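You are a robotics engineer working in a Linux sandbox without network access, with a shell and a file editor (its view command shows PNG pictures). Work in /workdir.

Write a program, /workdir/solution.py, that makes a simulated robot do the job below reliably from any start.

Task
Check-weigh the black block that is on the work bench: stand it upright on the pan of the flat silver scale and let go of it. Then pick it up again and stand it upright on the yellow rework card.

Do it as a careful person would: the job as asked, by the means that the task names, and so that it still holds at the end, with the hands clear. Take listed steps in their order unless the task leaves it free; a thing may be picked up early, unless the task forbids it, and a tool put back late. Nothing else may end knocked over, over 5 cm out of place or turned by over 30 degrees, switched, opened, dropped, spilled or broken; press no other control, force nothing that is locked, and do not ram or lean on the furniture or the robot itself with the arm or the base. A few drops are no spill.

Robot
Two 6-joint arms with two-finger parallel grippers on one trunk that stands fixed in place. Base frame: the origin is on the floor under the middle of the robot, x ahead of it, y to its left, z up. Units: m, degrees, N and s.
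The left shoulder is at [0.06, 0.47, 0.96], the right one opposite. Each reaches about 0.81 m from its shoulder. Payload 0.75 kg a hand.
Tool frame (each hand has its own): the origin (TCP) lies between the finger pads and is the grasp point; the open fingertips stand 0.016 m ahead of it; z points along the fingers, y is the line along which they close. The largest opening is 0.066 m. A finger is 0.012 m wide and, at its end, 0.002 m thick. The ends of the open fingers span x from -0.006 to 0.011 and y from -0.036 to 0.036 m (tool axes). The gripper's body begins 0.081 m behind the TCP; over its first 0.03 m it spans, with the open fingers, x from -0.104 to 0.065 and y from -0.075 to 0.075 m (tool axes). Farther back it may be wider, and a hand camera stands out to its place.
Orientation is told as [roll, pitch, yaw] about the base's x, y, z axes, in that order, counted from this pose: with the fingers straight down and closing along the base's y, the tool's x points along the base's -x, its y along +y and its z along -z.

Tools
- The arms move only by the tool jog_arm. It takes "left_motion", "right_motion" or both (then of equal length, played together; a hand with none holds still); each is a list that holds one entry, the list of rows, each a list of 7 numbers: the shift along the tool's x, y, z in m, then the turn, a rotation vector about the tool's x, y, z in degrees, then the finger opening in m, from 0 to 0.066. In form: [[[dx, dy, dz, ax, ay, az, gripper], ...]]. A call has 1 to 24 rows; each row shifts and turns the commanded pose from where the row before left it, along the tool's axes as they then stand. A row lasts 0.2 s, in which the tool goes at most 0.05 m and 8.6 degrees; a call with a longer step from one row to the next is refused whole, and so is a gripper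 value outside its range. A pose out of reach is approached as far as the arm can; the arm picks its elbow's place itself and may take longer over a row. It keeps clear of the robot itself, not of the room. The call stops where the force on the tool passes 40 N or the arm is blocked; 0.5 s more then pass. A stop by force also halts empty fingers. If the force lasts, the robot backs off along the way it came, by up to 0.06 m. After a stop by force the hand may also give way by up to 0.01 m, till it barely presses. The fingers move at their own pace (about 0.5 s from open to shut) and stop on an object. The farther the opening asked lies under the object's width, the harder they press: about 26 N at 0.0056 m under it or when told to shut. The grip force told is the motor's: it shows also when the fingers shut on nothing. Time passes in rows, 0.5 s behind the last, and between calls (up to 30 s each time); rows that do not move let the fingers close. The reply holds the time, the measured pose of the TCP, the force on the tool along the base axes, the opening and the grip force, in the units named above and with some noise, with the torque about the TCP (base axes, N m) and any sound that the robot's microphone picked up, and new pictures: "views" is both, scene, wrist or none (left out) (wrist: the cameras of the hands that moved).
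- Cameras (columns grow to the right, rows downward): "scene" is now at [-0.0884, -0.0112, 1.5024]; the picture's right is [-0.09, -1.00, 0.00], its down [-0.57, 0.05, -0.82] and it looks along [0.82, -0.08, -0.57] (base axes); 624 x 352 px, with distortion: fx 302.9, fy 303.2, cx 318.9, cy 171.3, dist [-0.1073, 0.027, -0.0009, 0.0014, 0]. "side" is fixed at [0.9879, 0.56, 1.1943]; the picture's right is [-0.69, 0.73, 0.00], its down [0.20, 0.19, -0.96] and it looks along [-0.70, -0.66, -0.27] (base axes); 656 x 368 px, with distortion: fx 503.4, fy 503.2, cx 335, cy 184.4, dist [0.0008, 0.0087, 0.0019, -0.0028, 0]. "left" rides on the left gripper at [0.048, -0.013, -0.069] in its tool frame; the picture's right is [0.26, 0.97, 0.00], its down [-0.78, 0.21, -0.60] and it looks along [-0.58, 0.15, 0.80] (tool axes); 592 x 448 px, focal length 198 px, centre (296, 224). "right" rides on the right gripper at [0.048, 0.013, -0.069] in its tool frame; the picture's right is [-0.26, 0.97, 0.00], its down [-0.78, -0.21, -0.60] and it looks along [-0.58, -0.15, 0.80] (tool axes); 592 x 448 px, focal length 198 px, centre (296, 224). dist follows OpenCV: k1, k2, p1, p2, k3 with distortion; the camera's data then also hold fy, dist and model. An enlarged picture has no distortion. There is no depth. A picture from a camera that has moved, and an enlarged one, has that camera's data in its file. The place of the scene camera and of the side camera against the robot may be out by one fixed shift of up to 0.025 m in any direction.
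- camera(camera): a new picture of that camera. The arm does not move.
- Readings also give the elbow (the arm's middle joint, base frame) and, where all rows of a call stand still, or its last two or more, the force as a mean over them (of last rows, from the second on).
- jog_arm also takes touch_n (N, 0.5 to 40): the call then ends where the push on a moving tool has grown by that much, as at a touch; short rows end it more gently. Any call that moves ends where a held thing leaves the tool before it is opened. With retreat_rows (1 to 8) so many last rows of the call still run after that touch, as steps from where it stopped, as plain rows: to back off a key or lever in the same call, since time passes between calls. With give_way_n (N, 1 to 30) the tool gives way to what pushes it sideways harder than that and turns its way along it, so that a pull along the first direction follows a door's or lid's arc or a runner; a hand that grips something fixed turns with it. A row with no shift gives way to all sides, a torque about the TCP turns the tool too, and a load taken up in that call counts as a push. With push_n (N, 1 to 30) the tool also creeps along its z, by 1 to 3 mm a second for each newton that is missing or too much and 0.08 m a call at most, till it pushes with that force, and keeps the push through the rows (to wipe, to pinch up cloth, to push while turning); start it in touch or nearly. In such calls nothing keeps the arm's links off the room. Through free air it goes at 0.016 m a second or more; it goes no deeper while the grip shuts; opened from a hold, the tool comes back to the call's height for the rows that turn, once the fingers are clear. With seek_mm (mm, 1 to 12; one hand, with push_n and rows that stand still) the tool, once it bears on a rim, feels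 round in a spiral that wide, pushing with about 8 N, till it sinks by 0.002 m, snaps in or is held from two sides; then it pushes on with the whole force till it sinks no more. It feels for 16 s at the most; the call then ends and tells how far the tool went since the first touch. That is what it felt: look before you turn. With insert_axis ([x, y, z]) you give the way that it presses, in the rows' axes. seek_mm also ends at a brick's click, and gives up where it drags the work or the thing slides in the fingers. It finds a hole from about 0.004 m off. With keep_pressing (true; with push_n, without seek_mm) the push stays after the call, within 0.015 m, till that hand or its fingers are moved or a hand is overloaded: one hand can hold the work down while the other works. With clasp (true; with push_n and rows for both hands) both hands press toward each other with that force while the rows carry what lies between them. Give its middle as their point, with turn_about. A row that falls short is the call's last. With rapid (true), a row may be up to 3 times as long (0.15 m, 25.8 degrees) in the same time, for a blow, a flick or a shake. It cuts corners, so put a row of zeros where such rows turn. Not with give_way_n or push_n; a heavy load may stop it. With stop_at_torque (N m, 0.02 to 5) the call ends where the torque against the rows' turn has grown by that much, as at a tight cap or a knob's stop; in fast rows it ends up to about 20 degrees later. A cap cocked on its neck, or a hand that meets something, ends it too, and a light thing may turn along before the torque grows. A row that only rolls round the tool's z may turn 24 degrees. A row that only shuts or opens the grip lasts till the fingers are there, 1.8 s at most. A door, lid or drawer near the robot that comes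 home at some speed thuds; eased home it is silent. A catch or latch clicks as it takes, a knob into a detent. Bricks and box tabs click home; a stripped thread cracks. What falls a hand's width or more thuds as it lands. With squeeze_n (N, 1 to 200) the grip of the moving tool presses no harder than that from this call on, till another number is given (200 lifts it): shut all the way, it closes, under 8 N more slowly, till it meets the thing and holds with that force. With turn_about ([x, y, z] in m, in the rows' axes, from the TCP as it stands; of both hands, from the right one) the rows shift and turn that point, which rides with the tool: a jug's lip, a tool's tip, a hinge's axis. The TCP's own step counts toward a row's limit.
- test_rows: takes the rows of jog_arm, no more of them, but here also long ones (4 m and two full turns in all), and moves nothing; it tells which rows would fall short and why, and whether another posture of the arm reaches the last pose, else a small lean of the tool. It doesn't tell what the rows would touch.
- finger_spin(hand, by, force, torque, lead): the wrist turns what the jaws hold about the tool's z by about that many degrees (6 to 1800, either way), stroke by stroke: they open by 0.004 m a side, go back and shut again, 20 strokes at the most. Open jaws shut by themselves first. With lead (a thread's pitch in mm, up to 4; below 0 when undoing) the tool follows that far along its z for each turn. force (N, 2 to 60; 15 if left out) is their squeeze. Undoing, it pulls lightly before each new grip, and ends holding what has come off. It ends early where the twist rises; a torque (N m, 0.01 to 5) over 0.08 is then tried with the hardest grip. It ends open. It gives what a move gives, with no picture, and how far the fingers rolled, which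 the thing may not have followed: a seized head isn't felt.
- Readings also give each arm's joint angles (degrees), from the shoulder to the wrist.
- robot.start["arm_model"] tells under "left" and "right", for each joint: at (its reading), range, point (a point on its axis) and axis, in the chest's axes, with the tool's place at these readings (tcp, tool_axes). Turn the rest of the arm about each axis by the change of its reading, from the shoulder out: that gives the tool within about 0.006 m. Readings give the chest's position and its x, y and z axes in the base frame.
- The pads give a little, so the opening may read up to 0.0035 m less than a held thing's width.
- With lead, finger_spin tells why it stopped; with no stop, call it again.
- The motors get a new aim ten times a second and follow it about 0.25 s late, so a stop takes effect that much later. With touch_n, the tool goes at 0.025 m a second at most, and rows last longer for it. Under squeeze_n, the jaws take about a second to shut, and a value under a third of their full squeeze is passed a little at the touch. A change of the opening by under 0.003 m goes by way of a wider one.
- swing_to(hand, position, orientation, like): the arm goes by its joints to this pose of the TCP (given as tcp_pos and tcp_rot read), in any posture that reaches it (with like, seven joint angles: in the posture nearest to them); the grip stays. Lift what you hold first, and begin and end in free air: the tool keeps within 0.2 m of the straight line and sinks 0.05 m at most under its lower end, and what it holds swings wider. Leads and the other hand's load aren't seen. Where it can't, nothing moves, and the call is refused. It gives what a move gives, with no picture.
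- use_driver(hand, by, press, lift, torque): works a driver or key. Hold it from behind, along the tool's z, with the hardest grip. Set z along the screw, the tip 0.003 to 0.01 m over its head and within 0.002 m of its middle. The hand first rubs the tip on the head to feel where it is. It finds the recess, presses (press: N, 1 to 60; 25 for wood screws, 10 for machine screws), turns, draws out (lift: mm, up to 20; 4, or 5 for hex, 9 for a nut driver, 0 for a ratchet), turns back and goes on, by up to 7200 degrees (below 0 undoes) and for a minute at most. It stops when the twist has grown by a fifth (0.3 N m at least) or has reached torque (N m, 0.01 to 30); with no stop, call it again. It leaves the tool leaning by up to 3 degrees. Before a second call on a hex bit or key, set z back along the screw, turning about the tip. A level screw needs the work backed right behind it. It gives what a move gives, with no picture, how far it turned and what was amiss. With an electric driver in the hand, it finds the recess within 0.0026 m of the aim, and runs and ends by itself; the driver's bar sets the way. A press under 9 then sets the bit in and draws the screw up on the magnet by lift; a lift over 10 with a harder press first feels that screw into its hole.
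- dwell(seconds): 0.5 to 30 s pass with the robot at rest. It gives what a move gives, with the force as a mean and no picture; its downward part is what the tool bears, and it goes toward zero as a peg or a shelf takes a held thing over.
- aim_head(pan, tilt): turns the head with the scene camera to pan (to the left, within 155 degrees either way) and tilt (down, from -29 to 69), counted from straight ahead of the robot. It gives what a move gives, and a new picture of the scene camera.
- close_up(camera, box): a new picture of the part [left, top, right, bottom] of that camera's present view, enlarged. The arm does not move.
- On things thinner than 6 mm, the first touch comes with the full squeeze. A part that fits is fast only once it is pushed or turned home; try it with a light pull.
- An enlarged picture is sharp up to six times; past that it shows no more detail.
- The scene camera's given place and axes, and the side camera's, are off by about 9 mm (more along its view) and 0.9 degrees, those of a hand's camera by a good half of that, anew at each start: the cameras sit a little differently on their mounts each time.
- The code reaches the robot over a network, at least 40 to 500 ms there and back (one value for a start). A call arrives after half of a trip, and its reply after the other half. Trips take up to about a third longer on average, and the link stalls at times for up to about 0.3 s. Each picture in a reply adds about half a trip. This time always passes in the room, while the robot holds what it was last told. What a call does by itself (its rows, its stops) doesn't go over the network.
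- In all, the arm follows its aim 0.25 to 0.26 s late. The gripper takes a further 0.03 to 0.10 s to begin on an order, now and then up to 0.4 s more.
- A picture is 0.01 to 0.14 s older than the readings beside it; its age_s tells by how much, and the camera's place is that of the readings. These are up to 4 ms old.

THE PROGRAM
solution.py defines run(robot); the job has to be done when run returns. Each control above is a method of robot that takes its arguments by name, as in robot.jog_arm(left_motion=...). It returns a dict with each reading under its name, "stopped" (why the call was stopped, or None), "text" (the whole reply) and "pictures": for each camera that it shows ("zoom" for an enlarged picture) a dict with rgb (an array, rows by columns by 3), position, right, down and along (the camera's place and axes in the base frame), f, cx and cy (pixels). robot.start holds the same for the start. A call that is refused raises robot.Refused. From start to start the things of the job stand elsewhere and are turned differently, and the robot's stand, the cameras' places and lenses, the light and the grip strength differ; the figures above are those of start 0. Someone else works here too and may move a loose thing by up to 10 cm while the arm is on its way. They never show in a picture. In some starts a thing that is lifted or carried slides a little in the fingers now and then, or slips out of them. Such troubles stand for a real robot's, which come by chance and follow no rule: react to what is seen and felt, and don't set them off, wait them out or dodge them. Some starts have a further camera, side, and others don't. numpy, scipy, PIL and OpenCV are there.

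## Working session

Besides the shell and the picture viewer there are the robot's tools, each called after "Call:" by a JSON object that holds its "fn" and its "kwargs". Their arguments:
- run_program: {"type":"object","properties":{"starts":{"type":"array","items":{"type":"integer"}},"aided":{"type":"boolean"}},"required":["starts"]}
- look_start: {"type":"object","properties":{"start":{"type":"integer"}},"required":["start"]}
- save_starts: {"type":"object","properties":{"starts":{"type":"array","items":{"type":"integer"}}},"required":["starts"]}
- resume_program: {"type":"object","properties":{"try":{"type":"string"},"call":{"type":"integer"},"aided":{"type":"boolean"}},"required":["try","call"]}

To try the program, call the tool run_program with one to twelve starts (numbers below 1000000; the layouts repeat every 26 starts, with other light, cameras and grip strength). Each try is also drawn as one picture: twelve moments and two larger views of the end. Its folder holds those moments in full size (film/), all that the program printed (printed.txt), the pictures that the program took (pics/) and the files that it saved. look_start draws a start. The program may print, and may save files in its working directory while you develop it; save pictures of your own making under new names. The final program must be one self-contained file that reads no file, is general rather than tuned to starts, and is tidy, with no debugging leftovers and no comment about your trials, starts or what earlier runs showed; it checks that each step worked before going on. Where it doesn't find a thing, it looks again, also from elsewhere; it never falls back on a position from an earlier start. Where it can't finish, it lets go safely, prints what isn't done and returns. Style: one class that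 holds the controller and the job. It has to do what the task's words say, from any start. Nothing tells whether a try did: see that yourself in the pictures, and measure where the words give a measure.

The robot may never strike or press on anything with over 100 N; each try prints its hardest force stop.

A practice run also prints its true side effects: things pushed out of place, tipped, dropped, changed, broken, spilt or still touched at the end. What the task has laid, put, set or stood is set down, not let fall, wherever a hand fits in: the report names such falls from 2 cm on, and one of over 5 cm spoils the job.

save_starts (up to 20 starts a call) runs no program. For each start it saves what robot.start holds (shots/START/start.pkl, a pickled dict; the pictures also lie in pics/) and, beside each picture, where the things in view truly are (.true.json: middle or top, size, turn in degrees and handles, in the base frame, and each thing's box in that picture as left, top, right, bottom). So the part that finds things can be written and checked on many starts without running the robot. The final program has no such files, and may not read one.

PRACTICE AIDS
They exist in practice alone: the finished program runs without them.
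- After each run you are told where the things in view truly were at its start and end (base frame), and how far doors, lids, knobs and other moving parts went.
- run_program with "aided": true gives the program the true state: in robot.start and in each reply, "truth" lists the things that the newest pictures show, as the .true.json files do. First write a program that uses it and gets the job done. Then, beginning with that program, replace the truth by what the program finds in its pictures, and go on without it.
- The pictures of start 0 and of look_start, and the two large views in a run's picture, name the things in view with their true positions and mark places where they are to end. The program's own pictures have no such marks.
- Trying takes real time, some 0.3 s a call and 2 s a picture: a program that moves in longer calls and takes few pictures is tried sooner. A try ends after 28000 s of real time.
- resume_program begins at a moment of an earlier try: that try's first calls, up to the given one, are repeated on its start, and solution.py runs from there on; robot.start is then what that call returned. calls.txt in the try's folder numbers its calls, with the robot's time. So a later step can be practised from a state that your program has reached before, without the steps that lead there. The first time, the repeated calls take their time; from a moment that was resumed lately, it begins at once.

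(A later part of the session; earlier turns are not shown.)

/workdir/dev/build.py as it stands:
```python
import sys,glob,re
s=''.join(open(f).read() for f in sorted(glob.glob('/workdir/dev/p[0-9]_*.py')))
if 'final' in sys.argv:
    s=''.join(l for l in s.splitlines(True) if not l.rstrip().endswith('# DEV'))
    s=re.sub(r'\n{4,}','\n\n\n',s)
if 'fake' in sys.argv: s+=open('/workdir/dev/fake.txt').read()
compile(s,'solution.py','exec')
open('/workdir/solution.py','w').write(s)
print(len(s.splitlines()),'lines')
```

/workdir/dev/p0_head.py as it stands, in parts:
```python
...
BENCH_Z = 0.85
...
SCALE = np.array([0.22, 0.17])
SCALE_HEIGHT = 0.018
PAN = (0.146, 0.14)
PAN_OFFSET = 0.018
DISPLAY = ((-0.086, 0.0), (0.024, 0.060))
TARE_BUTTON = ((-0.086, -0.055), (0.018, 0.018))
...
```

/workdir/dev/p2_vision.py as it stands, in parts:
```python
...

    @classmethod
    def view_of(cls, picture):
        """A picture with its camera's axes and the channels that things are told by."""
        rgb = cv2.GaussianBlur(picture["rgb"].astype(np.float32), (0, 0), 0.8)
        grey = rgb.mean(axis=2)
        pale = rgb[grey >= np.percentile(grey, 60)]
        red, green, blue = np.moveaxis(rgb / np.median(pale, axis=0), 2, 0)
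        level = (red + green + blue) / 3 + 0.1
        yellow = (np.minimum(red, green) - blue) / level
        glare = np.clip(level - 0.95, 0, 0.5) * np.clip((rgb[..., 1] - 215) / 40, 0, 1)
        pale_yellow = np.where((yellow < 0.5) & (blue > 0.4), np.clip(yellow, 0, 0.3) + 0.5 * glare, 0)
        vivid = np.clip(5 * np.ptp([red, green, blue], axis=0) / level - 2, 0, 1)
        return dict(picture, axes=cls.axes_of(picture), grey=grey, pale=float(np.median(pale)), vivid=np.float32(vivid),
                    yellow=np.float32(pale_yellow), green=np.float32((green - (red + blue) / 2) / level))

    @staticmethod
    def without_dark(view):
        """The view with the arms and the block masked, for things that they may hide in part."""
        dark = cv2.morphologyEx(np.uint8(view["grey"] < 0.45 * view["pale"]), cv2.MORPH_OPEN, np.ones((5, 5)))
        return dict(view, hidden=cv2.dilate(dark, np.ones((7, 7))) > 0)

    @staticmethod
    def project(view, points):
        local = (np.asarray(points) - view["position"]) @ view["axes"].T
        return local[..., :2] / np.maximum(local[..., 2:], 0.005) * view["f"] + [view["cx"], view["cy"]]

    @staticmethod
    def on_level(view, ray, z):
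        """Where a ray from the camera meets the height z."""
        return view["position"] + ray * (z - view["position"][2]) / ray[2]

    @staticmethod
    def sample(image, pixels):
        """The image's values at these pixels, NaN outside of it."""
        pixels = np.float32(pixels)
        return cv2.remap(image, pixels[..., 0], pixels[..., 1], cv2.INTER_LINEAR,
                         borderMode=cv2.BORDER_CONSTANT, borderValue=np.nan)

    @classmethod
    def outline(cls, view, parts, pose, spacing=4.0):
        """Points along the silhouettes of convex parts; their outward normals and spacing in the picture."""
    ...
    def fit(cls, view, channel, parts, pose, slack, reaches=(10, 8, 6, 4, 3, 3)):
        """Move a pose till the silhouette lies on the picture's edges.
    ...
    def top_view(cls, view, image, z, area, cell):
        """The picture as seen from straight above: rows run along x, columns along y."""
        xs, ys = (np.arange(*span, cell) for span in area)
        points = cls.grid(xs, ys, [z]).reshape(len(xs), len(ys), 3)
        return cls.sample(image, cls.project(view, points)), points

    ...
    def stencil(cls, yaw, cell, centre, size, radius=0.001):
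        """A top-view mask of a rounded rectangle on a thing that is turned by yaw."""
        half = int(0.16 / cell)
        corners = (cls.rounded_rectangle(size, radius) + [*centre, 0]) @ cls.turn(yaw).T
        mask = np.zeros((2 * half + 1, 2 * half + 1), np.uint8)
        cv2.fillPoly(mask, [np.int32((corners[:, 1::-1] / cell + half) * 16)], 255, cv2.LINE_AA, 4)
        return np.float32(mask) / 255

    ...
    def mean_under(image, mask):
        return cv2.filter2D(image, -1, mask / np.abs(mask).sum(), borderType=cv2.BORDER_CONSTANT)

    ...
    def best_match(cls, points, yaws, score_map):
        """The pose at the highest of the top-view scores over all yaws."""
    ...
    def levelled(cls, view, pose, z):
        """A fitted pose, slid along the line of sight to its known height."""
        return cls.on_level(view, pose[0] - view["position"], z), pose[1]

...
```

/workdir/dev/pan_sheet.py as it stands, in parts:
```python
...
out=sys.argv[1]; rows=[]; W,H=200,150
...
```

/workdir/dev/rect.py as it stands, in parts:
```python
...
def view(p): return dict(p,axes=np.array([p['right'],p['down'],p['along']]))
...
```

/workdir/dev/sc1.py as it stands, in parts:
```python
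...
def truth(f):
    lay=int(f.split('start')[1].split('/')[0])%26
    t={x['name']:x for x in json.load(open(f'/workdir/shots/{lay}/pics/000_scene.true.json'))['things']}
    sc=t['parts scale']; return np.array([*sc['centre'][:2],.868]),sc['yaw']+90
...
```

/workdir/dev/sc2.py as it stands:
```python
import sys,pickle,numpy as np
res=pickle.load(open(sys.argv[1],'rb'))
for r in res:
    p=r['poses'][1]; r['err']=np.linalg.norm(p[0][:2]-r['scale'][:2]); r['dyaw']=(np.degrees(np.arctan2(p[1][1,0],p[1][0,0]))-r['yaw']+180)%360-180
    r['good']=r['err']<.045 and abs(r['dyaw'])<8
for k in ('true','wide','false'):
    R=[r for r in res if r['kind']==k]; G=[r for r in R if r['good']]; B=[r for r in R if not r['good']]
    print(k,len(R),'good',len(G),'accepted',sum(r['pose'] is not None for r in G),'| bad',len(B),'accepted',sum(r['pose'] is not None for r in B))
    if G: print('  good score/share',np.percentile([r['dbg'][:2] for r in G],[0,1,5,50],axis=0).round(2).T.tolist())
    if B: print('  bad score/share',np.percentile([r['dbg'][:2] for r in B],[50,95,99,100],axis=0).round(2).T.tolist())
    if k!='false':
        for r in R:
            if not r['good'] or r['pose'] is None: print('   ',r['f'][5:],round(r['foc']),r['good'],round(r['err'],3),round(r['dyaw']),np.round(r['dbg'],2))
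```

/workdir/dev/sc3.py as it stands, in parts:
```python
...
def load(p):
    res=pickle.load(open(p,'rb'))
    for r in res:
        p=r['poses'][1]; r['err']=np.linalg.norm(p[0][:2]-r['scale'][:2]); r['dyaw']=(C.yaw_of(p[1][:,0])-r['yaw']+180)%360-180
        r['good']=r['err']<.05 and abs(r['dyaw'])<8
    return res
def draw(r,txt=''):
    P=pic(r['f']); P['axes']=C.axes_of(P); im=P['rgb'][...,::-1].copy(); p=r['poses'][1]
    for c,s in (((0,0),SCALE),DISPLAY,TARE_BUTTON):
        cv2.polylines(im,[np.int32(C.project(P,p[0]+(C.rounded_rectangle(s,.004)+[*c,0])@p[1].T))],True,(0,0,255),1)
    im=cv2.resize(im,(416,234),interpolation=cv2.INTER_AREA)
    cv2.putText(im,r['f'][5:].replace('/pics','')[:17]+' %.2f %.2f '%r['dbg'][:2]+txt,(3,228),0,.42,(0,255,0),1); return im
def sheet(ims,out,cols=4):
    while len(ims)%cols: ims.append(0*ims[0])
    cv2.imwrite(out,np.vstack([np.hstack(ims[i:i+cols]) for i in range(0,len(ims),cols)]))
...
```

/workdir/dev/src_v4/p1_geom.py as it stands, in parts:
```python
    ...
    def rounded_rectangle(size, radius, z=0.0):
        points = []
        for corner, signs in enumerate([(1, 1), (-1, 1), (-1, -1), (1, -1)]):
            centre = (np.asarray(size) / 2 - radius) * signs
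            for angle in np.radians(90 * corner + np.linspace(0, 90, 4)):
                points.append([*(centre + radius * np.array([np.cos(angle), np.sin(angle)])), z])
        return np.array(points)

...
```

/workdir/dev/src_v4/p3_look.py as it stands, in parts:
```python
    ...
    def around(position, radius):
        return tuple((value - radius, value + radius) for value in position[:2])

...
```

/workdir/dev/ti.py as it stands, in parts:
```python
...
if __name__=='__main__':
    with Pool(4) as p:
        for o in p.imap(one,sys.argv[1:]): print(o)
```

View /tmp/s.png

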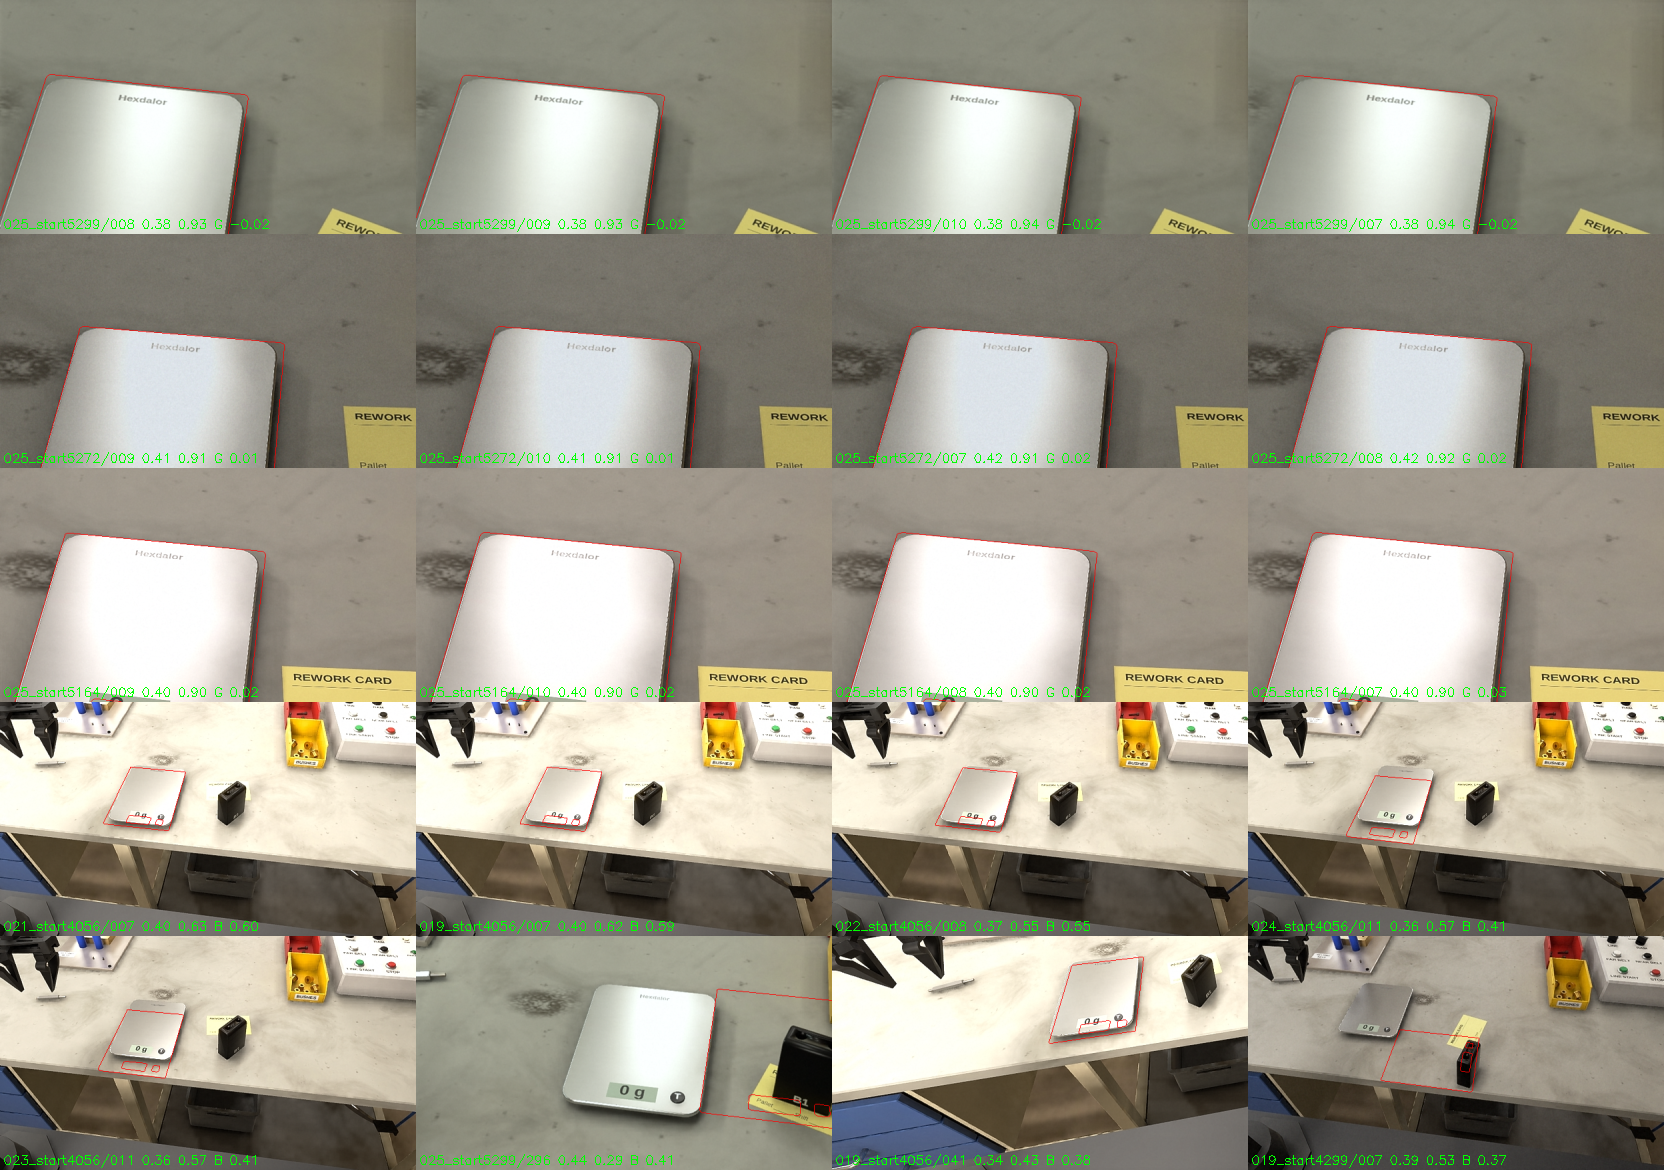

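```bash
cd /workdir && python3 - <<'E'
f='dev/p2_vision.py'; s=open(f).read()
a=s.index('    @classmethod\n    def find_scale'); b=s.index('    @classmethod\n    def rims')
s=s[:a]+'''    @classmethod
    def find_scale(cls, view, area):
        """The scale is told by its rim, its plain pan, its green display with digits and its dark button together."""
        cell, z = 0.0025, BENCH_Z + SCALE_HEIGHT
        grey, points = cls.top_view(view, view["grey"] / view["pale"], z, area, cell)
        green, vivid = (np.nan_to_num(cls.top_view(view, view[name], z, area, cell)[0]) for name in ("green", "vivid"))
        lit = np.float32(np.nan_to_num(grey) > 0.35)
        grey = np.nan_to_num(grey, nan=1.0)
        dark = 1 - np.minimum(grey, 1.3)
        green = np.clip(green / 0.05, -1, 1) * lit * (1 - vivid)
        ground = cv2.morphologyEx(grey, cv2.MORPH_CLOSE, np.ones((11, 11)))
        covered = np.float32(ground < 0.45)
        ink = (1 - grey / np.maximum(ground, 0.01)) * (1 - covered)
        across = [cv2.Sobel(grey, -1, dy, dx) / 8 for dx, dy in ((1, 0), (0, 1))]
        clear = cv2.erode(lit, np.ones((5, 5)))
        clutter = 3 * vivid + np.clip(np.hypot(*across) / 0.03 - 1, 0, 1) * clear

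        def score_map(yaw):
            cos, sin = np.cos(np.radians(yaw)), np.sin(np.radians(yaw))
            lengthwise = np.abs(across[0] * cos + across[1] * sin)
            crosswise = np.abs(across[1] * cos - across[0] * sin)
            ridge = cv2.GaussianBlur(np.tanh((lengthwise - crosswise) / 0.02) * clear, (0, 0), 1.2)
            ends, sides = (cls.stencil(yaw, cell, (0, 0), SCALE + outer) - cls.stencil(yaw, cell, (0, 0), SCALE + inner)
                           for outer, inner in (([0.005, -0.035], [-0.005, -0.035]),
                                                ([-0.035, 0.005], [-0.035, -0.005])))
            pan = cls.stencil(yaw, cell, (PAN_OFFSET, 0), PAN)
            score = cls.mean_under(ridge, ends - sides) + 0.03 * cos
            score -= cls.mean_under(clutter, pan) + np.maximum(0.5 - cls.mean_under(lit, pan), 0)
            for image, (centre, size), weight, inked in ((green, DISPLAY, 0.25, 0.07), (dark, TARE_BUTTON, 0.3, 0.2)):
                mark = cls.stencil(yaw, cell, centre, size, 0.006)
                border = cls.stencil(yaw, cell, centre, np.add(size, 0.016), 0.006) - mark
                score += weight * (cls.mean_under(image, mark) - cls.mean_under(image, border))
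                score -= 0.2 * np.clip(1 - cls.mean_under(ink / inked + 1.5 * covered, mark), 0, 1)
            return score

        score, pose = cls.best_match(points, range(0, 360, 5), score_map)
        fitted, share = cls.fit(cls.without_dark(view), "edge", [cls.rounded_rectangle(SCALE, 0.018)], pose,
                                [0.03, 0.03, 0.02, 0.5, 0.5, 10], reaches=(6, 5, 4, 3, 3))
        cls.dbg = (score, share, fitted[0][2] - z)  # DEV
        cls.dbg2 = (pose, cls.levelled(view, fitted if share > 0.3 else pose, z))  # DEV
        return cls.levelled(view, fitted if share > 0.3 else pose, z) if score > 0.42 else None

'''+s[b:]
open(f,'w').write(s)
E
python3 dev/build.py; cat > dev/sc6.py <<'E'
import sys; sys.path.insert(0,'/workdir/dev')
from sc3 import *
import random
old=pickle.load(open('dev/sc4.pkl','rb')); random.seed(1)
def hard(r):
    if r['foc']>1600: return False
    if r['kind']=='false': return r['dbg'][0]>.33 or random.random()<.08
    return not r['good'] or r['dbg'][0]<.68 or r['dbg'][1]<.5 or r['t']['bhid']+r['t']['dhid']>.3 or random.random()<.08
def one(r):
    p=C.find_scale(C.view_of(pic(r['f'])),r['area']); return dict(r,pose=p,dbg=C.dbg,poses=C.dbg2)
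if __name__=='__main__':
    J=[r for r in old if hard(r)]; print(len(J),flush=True)
    with Pool(2) as p: res=p.map(one,J,chunksize=4)
    pickle.dump(res,open('dev/sc6.pkl','wb'))
E
time OMP_NUM_THREADS=1 python3 dev/sc6.py; python3 dev/sc2.py dev/sc6.pkl
```

```text
1058 lines
400
true 170 good 166 accepted 154 | bad 4 accepted 0
  good score/share [[0.2, 0.23, 0.34, 0.61], [0.17, 0.2, 0.34, 0.83]]
  bad score/share [[0.18, 0.21, 0.22, 0.22], [0.17, 0.49, 0.53, 0.54]]
    015_start2029/pics/032_zoom.png 1180 False 0.11 20 [ 0.22  0.15 -0.  ]
    015_start2056/pics/031_zoom.png 1210 False 0.132 90 [0.16 0.   0.  ]
    015_start2245/pics/032_zoom.png 1249 True 0.014 0 [ 0.25  0.83 -0.01]
    017_start3002/pics/030_zoom.png 1041 True 0.029 0 [ 0.25  0.66 -0.02]
    017_start3056/pics/031_zoom.png 1057 True 0.017 0 [ 0.29  0.81 -0.03]
    017_start3164/pics/031_zoom.png 1001 True 0.006 -2 [ 0.32  0.36 -0.01]
    017_start3191/pics/042_zoom.png 1036 True 0.02 0 [ 0.36  0.67 -0.  ]
    017_start3218/pics/033_zoom.png 1049 True 0.016 0 [ 0.2   0.84 -0.03]
    017_start3299/pics/221_zoom.png 1081 True 0.006 0 [0.26 0.28 0.01]
    019_start4002/pics/145_zoom.png 1121 True 0.016 0 [ 0.34  0.92 -0.02]
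    019_start4029/pics/033_zoom.png 1129 True 0.043 -2 [0.36 0.8  0.01]
    019_start4029/pics/075_zoom.png 1129 True 0.042 -3 [0.34 0.47 0.  ]
    019_start4083/pics/031_zoom.png 1057 True 0.02 0 [ 0.21  0.57 -0.  ]
    019_start4110/pics/032_zoom.png 1061 False 0.046 35 [0.19 0.2  0.  ]
    019_start4245/pics/031_zoom.png 1111 True 0.015 0 [ 0.37  0.36 -0.01]
    019_start4299/pics/031_zoom.png 1089 False 0.124 91 [ 0.17  0.54 -0.  ]
wide 40 good 35 accepted 35 | bad 5 accepted 1
  good score/share [[0.52, 0.52, 0.52, 0.68], [0.73, 0.75, 0.8, 0.86]]
  bad score/share [[0.26, 0.45, 0.48, 0.49], [0.36, 0.61, 0.64, 0.65]]
    019_start4056/pics/017_zoom.png 572 False 0.056 4 [ 0.31  0.65 -0.  ]
    019_start4056/pics/037_zoom.png 593 False 0.215 -1 [0.25 0.36 0.01]
    019_start4056/pics/041_zoom.png 515 False 0.056 3 [ 0.49  0.31 -0.  ]
    021_start4056/pics/089_zoom.png 549 False 0.218 0 [0.26 0.41 0.01]
    021_start4056/pics/254_zoom.png 592 False 0.311 -60 [0.1  0.06 0.  ]
false 190 good 0 accepted 0 | bad 190 accepted 1
  bad score/share [[0.18, 0.35, 0.37, 0.43], [0.27, 0.87, 0.95, 0.97]]
real	9m4.879s
user	16m48.127s
sys	0m1.595s
```

```bash
cd /workdir && python3 - <<'E'
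import sys; sys.path.insert(0,'/workdir/dev')
from sc3 import *
res=load('dev/sc6.pkl')
G=sorted([r for r in res if r['kind']!='false' and r['good']],key=lambda r:r['dbg'][0])
B=sorted([r for r in res if r['kind']=='false'],key=lambda r:-r['dbg'][0])
sheet([draw(r,'G') for r in G[4:20]]+[draw(r,'B') for r in B[:4]],'/tmp/s.png')
E
sed -i 's/with Pool(4)/with Pool(2)/' dev/ti.py; OMP_NUM_THREADS=1 timeout 560 python3 dev/ti.py runs/018_* runs/014_* 2>&1 | cut -c1-400
```

```text
runs/018_start2029 
  cal 0.65; cal 0.66; 
  | 43/40 63/61 63/61 
  | 0/-1 0/0 0/0 0/-1 0/-0 0/-0 0/-1 0/-0 0/-1 0/-1 0/0 0/-1 
  | 0/-1 0/-0 0/0 0/1 0/1 0/1 0/1 0/1 
  | 0/-1 0/-0 0/-0 0/-1 0/-2 0/-3 0/-4 0/-3 0/-3
runs/018_start2137 
  cal 0.65; cal 0.65; 
  | 0/-1 0/-1 37/28!34 37/28!35 
  | 0/0 0/-2 0/-2 0/-3 6/3 6/2 
  | 0/-0 0/-0 0/1 0/1 0/2 0/2 0/2 6/7 6/6 6/6 6/8 6/8 
  | 0/-0 0/-1 0/-1 0/-1 0/2 -6/2 4/1 4/0 -4/6!202 12/7 12/7 12/7 
  | 0/0 0/1 0/2 0/3 7/10 7/12 7/12
runs/018_start2299 
  cal 0.63; 15: 0.61->0.61 d140 j30; cal 0.66; 
  | 0/-0 0/-1 0/-0 0/-0 0/-1 
  | 0/0 0/1 0/1 0/-0 0/0 0/0 0/0 0/-0 0/1 0/0 0/1 0/0 0/1 0/1 0/1 
  | 0/-1 0/-0 0/-0 0/-0 0/-0 0/-1 0/-0 0/0 0/-1 0/-0 0/-1 
  | 0/-0 0/4 0/4 0/4 9/8 9/8 9/8 9/8 9/8 9/8 9/7
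runs/018_start304 
  cal 0.66; 
  | 0/0 0/-1 0/-1 0/-1 0/-1 0/-1 0/-1 0/-1 6/5 6/4 6/4 
  | 0/0 47/41 47/41 
  | 0/0 0/1 0/-0 0/1 0/-0 0/0 0/0
runs/018_start5 
  cal 0.66; cal 0.65; 180: 0.64->0.64 d6 j3; 
  | 0/-0 0/-2 0/-2 0/-3 0/-4 0/-5 
  | 6/4 32/29 32/29 
  | 8/6 8/7 8/8 8/8 8/14 8/15 13/14 13/14 13/15 13/14 13/14 13/15 13/16 13/16 
  | 0/3 0/4 0/4 0/3 0/3 0/2 0/1 0/2 0/1 
  | 0/-0 0/1 0/2 0/3 0/5 0/5 0/6 0/5 0/6
runs/014_start1001 
  cal 0.66; cal 0.63; 
  | 0/-1 0/-0 0/-1 0/0 0/1 0/1 0/2 0/1 0/2 
  | 0/-0 0/-0 0/-1 0/-1 0/-1 0/-1 0/-0 0/-1 0/-0 0/-2 0/-2 0/-1 
  | 0/0 0/-0 0/-2 0/-2 0/-3 0/-5 0/-6 0/-9!184 0/-10!186 0/-9!188 0/-9!191 0/-10!193 0/-10!195 0/-10!197 0/-10!199
runs/014_start1003 
  cal 0.65; 71: 0.70->0.70 d6 j2; cal 0.63; 
  | 0/-0 0/-0 0/1 0/1 0/1 0/1 0/2 0/3 
  | 0/0 0/-1 0/-1 0/-1 0/-2 0/-2 0/-3 
  | 0/-1 0/-1 0/-1 0/-1 0/-2 0/-1 0/-2
runs/014_start1010 
  cal 0.66; cal 0.67; 
  | 0/0 0/-1 0/-1 0/-2 0/-2 0/0 0/-1 0/-1 0/-2 0/-2 
  | 0/-0 0/1 27/25 27/25 27/25 27/25 36/24!109 
  | 0/-0 0/1 0/2 0/2 0/1 0/2 0/1 0/0 
  | 11/10 11/10 11/10 11/10 11/11 11/11 11/11 11/12 11/14 11/13
runs/014_start1012 
  cal 0.63; 19: 0.84->0.72 d45 j5; 21: 0.68->0.68 d1 j3; cal 0.65; 208: 0.73->0.68 d2 j4; 
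  | 0/-0 0/-0 0/-1 0/-0 0/-2 
  | 0/-0 0/-0 0/0 0/0 0/-0 0/-0 0/0 0/-0 0/1 0/1 0/1 0/1 
  | 0/-0 0/-0 0/-0 0/-1 0/-1 0/0 0/0 0/-1 0/-0 0/-1 0/-1 
  | 0/-1 0/-1 0/-1 0/-1 0/-1 0/-2 0/-2
runs/014_start1013 
  cal 0.66; 22: 0.66->0.66 d4 j2; 78: 0.66->0.66 d2 j2; cal 0.59; 
  | 0/0 0/1 0/0 0/1 0/1 0/1 0/2 0/2 0/2 0/2 
  | 26/23 26/23 19/23 19/23 19/23 19/23 19/23 19/22 19/23 19/23 
  | 0/-1 0/-1 0/-2 0/-3 0/-4 0/-4 0/-4
runs/014_start993 
  cal 0.67; cal 0.66; 
  | 0/0 0/-1 0/-2 0/-4 0/-4 -0/-5 
  | 0/-1 0/0 0/1 0/2 0/3 0/3 0/2 0/4 0/3 0/4 0/5 0/4 0/4 
  | 0/-1 0/0 0/1 0/0 0/-0 0/-0 0/-1 0/-0 0/-1 0/-1 0/-1 0/-0
```

View /tmp/s.png

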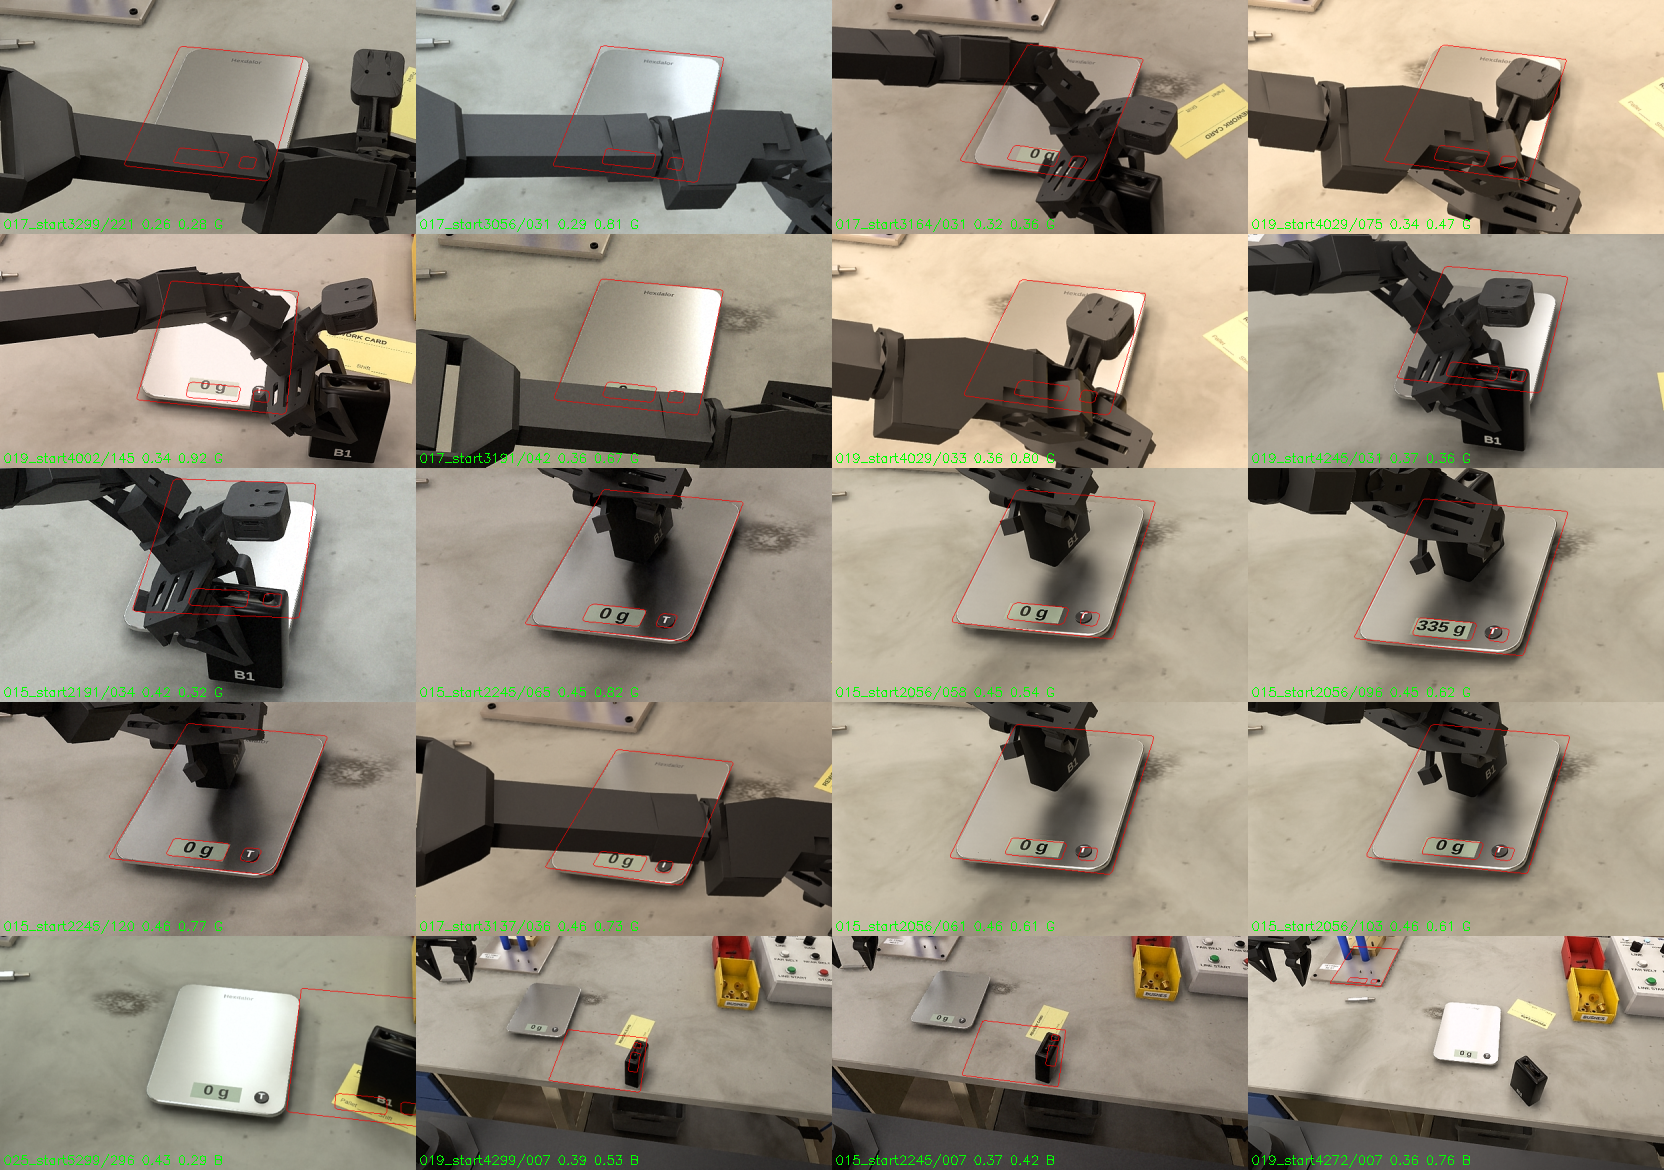

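```bash
cd /workdir && cat dev/pan_sheet.py; cat > dev/sc7.py <<'E'
import sys; sys.path.insert(0,'/workdir/dev')
from sc3 import *
def one(d):
    calls=[l.split() for l in open(d+'/calls.txt') if l[:1].isdigit()]
    names=[c[3] for c in calls]
    z=sorted(glob.glob(d+'/pics/*zoom.png')); idx=[i for i,n in enumerate(names) if n=='close_up']
    assert len(z)==len(idx),d
    fs=[f for f,i in zip(z,idx) if names[i-1]=='swing_to']; out=[]
    for f in fs[:4]:
        sc,yaw=truth(f); v=C.view_of(pic(f)); p=C.find_scale(v,C.around(sc,.16))
        out.append(dict(f=f,pose=p,dbg=C.dbg,poses=C.dbg2,scale=sc,yaw=yaw))
    return out
if __name__=='__main__':
    ds=[d for d in sorted(glob.glob('runs/01[579]_start*')+glob.glob('runs/02[145]_start*')) if '5191' not in d and '5137' not in d]
    with Pool(2) as p: res=sum(p.map(one,ds),[])
    pickle.dump(res,open('dev/sc7.pkl','wb')); res.sort(key=lambda r:r['dbg'][0])
    print(len(res),np.percentile([r['dbg'][0] for r in res],[0,1,5,25,50]).round(2))
    sheet([draw(r) for r in res[:12]],'/tmp/s.png')
E
OMP_NUM_THREADS=1 timeout 570 python3 dev/sc7.py
```

```text
# per run: the close-up of the scale after each park, and the last close-up of the card
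import sys,cv2,glob,numpy as np,os
out=sys.argv[1]; rows=[]; W,H=200,150
for d in sys.argv[2:]:
    calls=[l.split() for l in open(d+'/calls.txt') if l[:1].isdigit()]
    names=[c[3] for c in calls]
    zooms=sorted(glob.glob(d+'/pics/*zoom*.png'))
    cu=[i for i,n in enumerate(names) if n=='close_up']
    assert len(cu)==len(zooms),(d,len(cu),len(zooms))
    pick=[z for i,z in zip(cu,zooms) if names[i-1]=='swing_to']+[zooms[-1]]
    ims=[]
    for z in pick:
        im=cv2.resize(cv2.imread(z),(W,H),interpolation=cv2.INTER_AREA)
        cv2.putText(im,d.split('start')[1]+' '+os.path.basename(z)[:3],(3,H-5),0,0.45,(0,0,255),1); ims.append(im)
    rows.append(ims)
n=max(map(len,rows))
cv2.imwrite(out,np.vstack([np.hstack(r+[np.zeros((H,W,3),np.uint8)]*(n-len(r))) for r in rows]))
152 [0.47 0.51 0.56 0.73 0.86]
```

View /tmp/s.png

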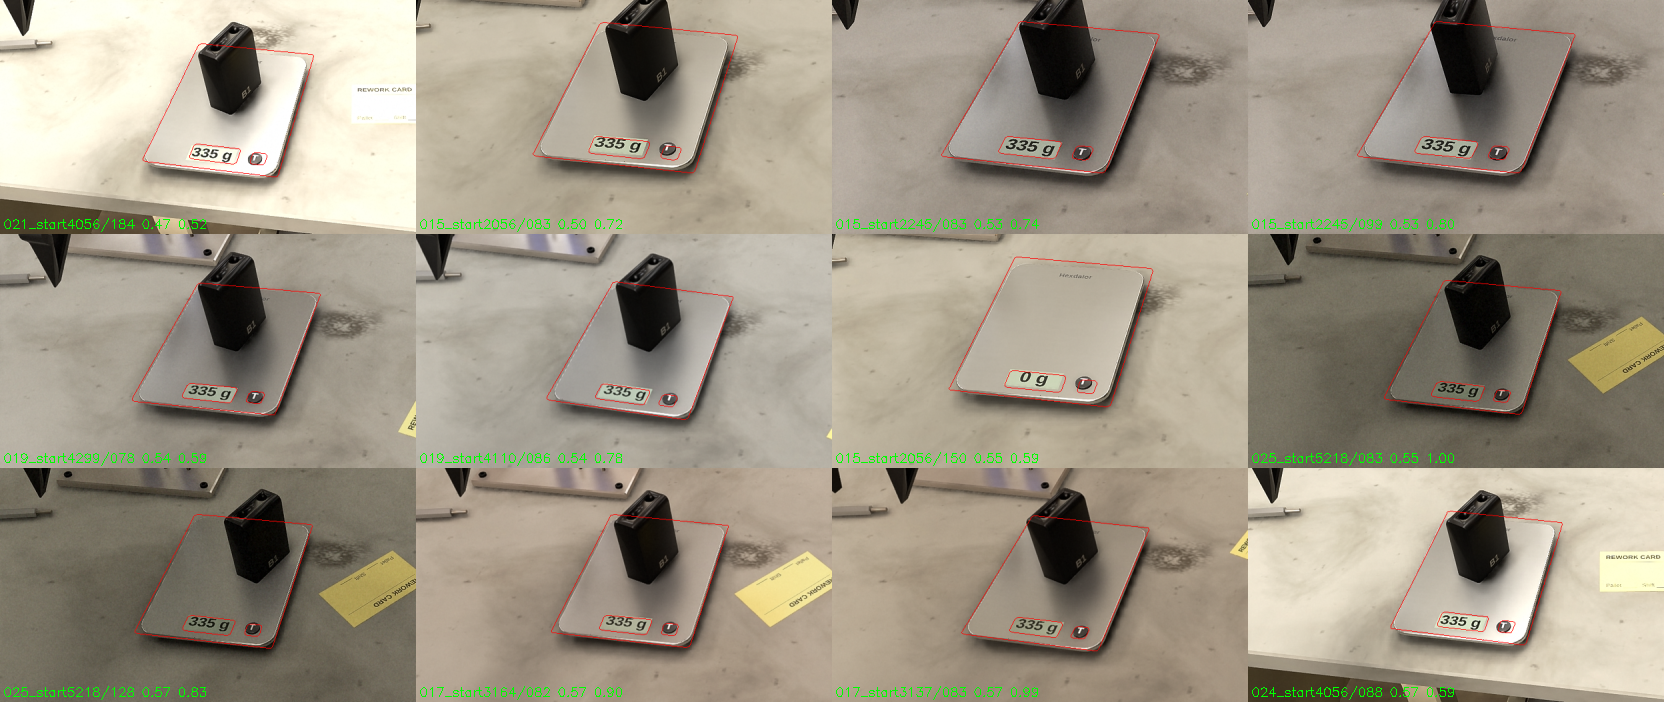

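```bash
cd /workdir && cat > dev/sc8.py <<'E'
import sys; sys.path.insert(0,'/workdir/dev')
from sc4 import *
if __name__=='__main__':
    a=load('dev/sc6.pkl'); b=load('dev/sc7.pkl')
    first=[r for r in a if r['kind']=='wide' and r['good']]
    F=[r for r in a if r['kind']=='false' and r['err']>.08]
    with Pool(2) as p: T=p.map(terms,first+b); F=p.map(terms,F)
    for bonus in (0,.05,.1):
        S=lambda r: r['dbg'][0]+bonus*(min(r['t']['dink']/.07,1)+min(r['t']['bink']/.2,1))
        print(bonus,'true',np.sort([S(r) for r in T])[:12].round(2),'\n   false',np.sort([S(r) for r in F])[::-1][:12].round(2))
    for r in sorted(T,key=lambda r:-r['t']['dhid']-r['t']['bhid'])[:14]: print(r['f'][5:],round(r['dbg'][0],2),{k:round(r['t'][k],2) for k in ('rim','d','b','dink','bink','dhid','bhid')})
E
OMP_NUM_THREADS=1 python3 dev/sc8.py
```

```text
0 true [0.47 0.5  0.52 0.52 0.52 0.53 0.53 0.53 0.54 0.54 0.55 0.55] 
   false [0.43 0.39 0.37 0.36 0.36 0.36 0.36 0.36 0.36 0.35 0.35 0.35]
0.05 true [0.57 0.6  0.62 0.62 0.62 0.62 0.63 0.63 0.63 0.63 0.63 0.64] 
   false [0.52 0.46 0.46 0.46 0.46 0.46 0.45 0.44 0.42 0.41 0.39 0.39]
0.1 true [0.65 0.66 0.66 0.67 0.69 0.7  0.7  0.7  0.72 0.72 0.72 0.73] 
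   false [0.6  0.56 0.56 0.56 0.56 0.56 0.55 0.54 0.51 0.5  0.48 0.46]
019_start4245/pics/007_zoom.png 0.6 {'rim': 0.55, 'd': -0.01, 'b': 0.16, 'dink': 0.04, 'bink': 0.0, 'dhid': 0.62, 'bhid': 1.0}
019_start4245/pics/011_zoom.png 0.6 {'rim': 0.54, 'd': -0.02, 'b': 0.16, 'dink': 0.04, 'bink': 0.0, 'dhid': 0.62, 'bhid': 1.0}
015_start2191/pics/007_zoom.png 0.6 {'rim': 0.49, 'd': 0.37, 'b': 0.03, 'dink': 0.08, 'bink': 0.0, 'dhid': 0.48, 'bhid': 1.0}
015_start2191/pics/009_zoom.png 0.6 {'rim': 0.5, 'd': 0.35, 'b': 0.02, 'dink': 0.08, 'bink': 0.0, 'dhid': 0.48, 'bhid': 1.0}
015_start2191/pics/012_zoom.png 0.59 {'rim': 0.48, 'd': 0.36, 'b': 0.03, 'dink': 0.08, 'bink': 0.0, 'dhid': 0.48, 'bhid': 1.0}
019_start4245/pics/009_zoom.png 0.6 {'rim': 0.56, 'd': 0.03, 'b': 0.05, 'dink': 0.04, 'bink': 0.0, 'dhid': 0.41, 'bhid': 1.0}
019_start4164/pics/007_zoom.png 1.05 {'rim': 0.72, 'd': 0.8, 'b': 0.33, 'dink': 0.12, 'bink': 0.0, 'dhid': 0.11, 'bhid': 0.7}
019_start4164/pics/009_zoom.png 1.06 {'rim': 0.73, 'd': 0.81, 'b': 0.33, 'dink': 0.12, 'bink': 0.0, 'dhid': 0.11, 'bhid': 0.7}
019_start4164/pics/012_zoom.png 1.05 {'rim': 0.73, 'd': 0.8, 'b': 0.33, 'dink': 0.12, 'bink': 0.0, 'dhid': 0.11, 'bhid': 0.7}
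015_start2110/pics/012_zoom.png 1.02 {'rim': 0.71, 'd': 0.72, 'b': 0.32, 'dink': 0.14, 'bink': 0.01, 'dhid': 0.1, 'bhid': 0.67}
015_start2110/pics/007_zoom.png 1.01 {'rim': 0.71, 'd': 0.71, 'b': 0.32, 'dink': 0.15, 'bink': 0.01, 'dhid': 0.1, 'bhid': 0.65}
015_start2110/pics/009_zoom.png 1.01 {'rim': 0.71, 'd': 0.72, 'b': 0.31, 'dink': 0.15, 'bink': 0.01, 'dhid': 0.1, 'bhid': 0.65}
017_start3218/pics/009_zoom.png 0.79 {'rim': 0.59, 'd': 0.61, 'b': 0.09, 'dink': 0.13, 'bink': 0.2, 'dhid': 0.0, 'bhid': 0.14}
015_start2002/pics/088_zoom.png 0.91 {'rim': 0.63, 'd': 0.78, 'b': 0.33, 'dink': 0.17, 'bink': 0.31, 'dhid': 0.0, 'bhid': 0.0}
```

```bash
cd /workdir && sed -i 's/if score > 0.42 else None/if score > 0.38 else None/' dev/p2_vision.py && python3 dev/build.py final && cp solution.py dev/final_v5.py && awk 'length>120' solution.py | wc -l && grep -n "DEV\|dbg\|note(" solution.py; python3 -m pyflakes solution.py 2>&1 | head; diff dev/final_v4.py solution.py | head -120
```

```text
1022 lines
0
python3.13: No module named pyflakes
20a21
> PAN = (0.146, 0.14)
134c135,136
<         return dict(picture, axes=cls.axes_of(picture), grey=grey, pale=float(np.median(pale)),
---
>         vivid = np.clip(5 * np.ptp([red, green, blue], axis=0) / level - 2, 0, 1)
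>         return dict(picture, axes=cls.axes_of(picture), grey=grey, pale=float(np.median(pale)), vivid=np.float32(vivid),
195a198,202
>     @staticmethod
>     def lightness(view, grey):
>         """From 0 for what could be the block to 1 for what is too light for it."""
>         return np.clip(5 * grey / view["pale"] - 2.8, 0, 1)
> 
208c215
<         light, blank = np.clip(5 * inner / view["pale"] - 2.8, 0, 1), np.abs(outer - inner) < 0.025 * view["pale"]
---
>         light, blank = cls.lightness(view, inner), np.abs(outer - inner) < 0.025 * view["pale"]
213a221,228
>     def merit(cls, view, shape, pose):
>         """How well a silhouette frames something dark, less the light that shows through it."""
>         hull = cv2.convexHull(np.int32(cls.project(view, pose[0] + np.vstack(shape) @ pose[1].T)))
>         covered = cv2.fillConvexPoly(np.zeros(view["grey"].shape, np.uint8), hull, 1) > 0
>         light = np.nansum(cls.lightness(view, cls.channel_image(view, "dark")[covered]))
>         return cls.scan(view, shape, pose, np.zeros((1, 3)), 0.0)[1] - 0.035 * light
> 
>     @classmethod
217c232
<         scores = np.array([cls.scan(view, shape, pose, np.zeros((1, 3)), 0.0)[1] for pose, _ in fits])
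---
>         scores = np.array([cls.merit(view, shape, pose) for pose, _ in fits])
326c341
<         """The scale is told by its rim, its green display and its dark button together."""
---
>         """The scale is told by its rim, its plain pan, its green display with digits and its dark button together."""
328a344
>         green, vivid = (np.nan_to_num(cls.top_view(view, view[name], z, area, cell)[0]) for name in ("green", "vivid"))
332c348,351
<         green = np.clip(np.nan_to_num(cls.top_view(view, view["green"], z, area, cell)[0]) / 0.05, -1, 1) * lit
---
>         green = np.clip(green / 0.05, -1, 1) * lit * (1 - vivid)
>         ground = cv2.morphologyEx(grey, cv2.MORPH_CLOSE, np.ones((11, 11)))
>         covered = np.float32(ground < 0.45)
>         ink = (1 - grey / np.maximum(ground, 0.01)) * (1 - covered)
334a354
>         clutter = 3 * vivid + np.clip(np.hypot(*across) / 0.03 - 1, 0, 1) * clear
343a364
>             pan = cls.stencil(yaw, cell, (PAN_OFFSET, 0), PAN)
345c366,367
<             for image, (centre, size), weight in ((green, DISPLAY, 0.25), (dark, TARE_BUTTON, 0.3)):
---
>             score -= cls.mean_under(clutter, pan) + np.maximum(0.5 - cls.mean_under(lit, pan), 0)
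>             for image, (centre, size), weight, inked in ((green, DISPLAY, 0.25, 0.07), (dark, TARE_BUTTON, 0.3, 0.2)):
348a371
>                 score -= 0.2 * np.clip(1 - cls.mean_under(ink / inked + 1.5 * covered, mark), 0, 1)
352,354c375,377
<         pose, share = cls.fit(cls.without_dark(view), "edge", [cls.rounded_rectangle(SCALE, 0.018)], pose,
<                               [0.03, 0.03, 0.02, 0.5, 0.5, 10], reaches=(6, 5, 4, 3, 3))
<         return cls.levelled(view, pose, z) if score > 0.3 and share > 0.3 else None
---
>         fitted, share = cls.fit(cls.without_dark(view), "edge", [cls.rounded_rectangle(SCALE, 0.018)], pose,
>                                 [0.03, 0.03, 0.02, 0.5, 0.5, 10], reaches=(6, 5, 4, 3, 3))
>         return cls.levelled(view, fitted if share > 0.3 else pose, z) if score > 0.38 else None
```

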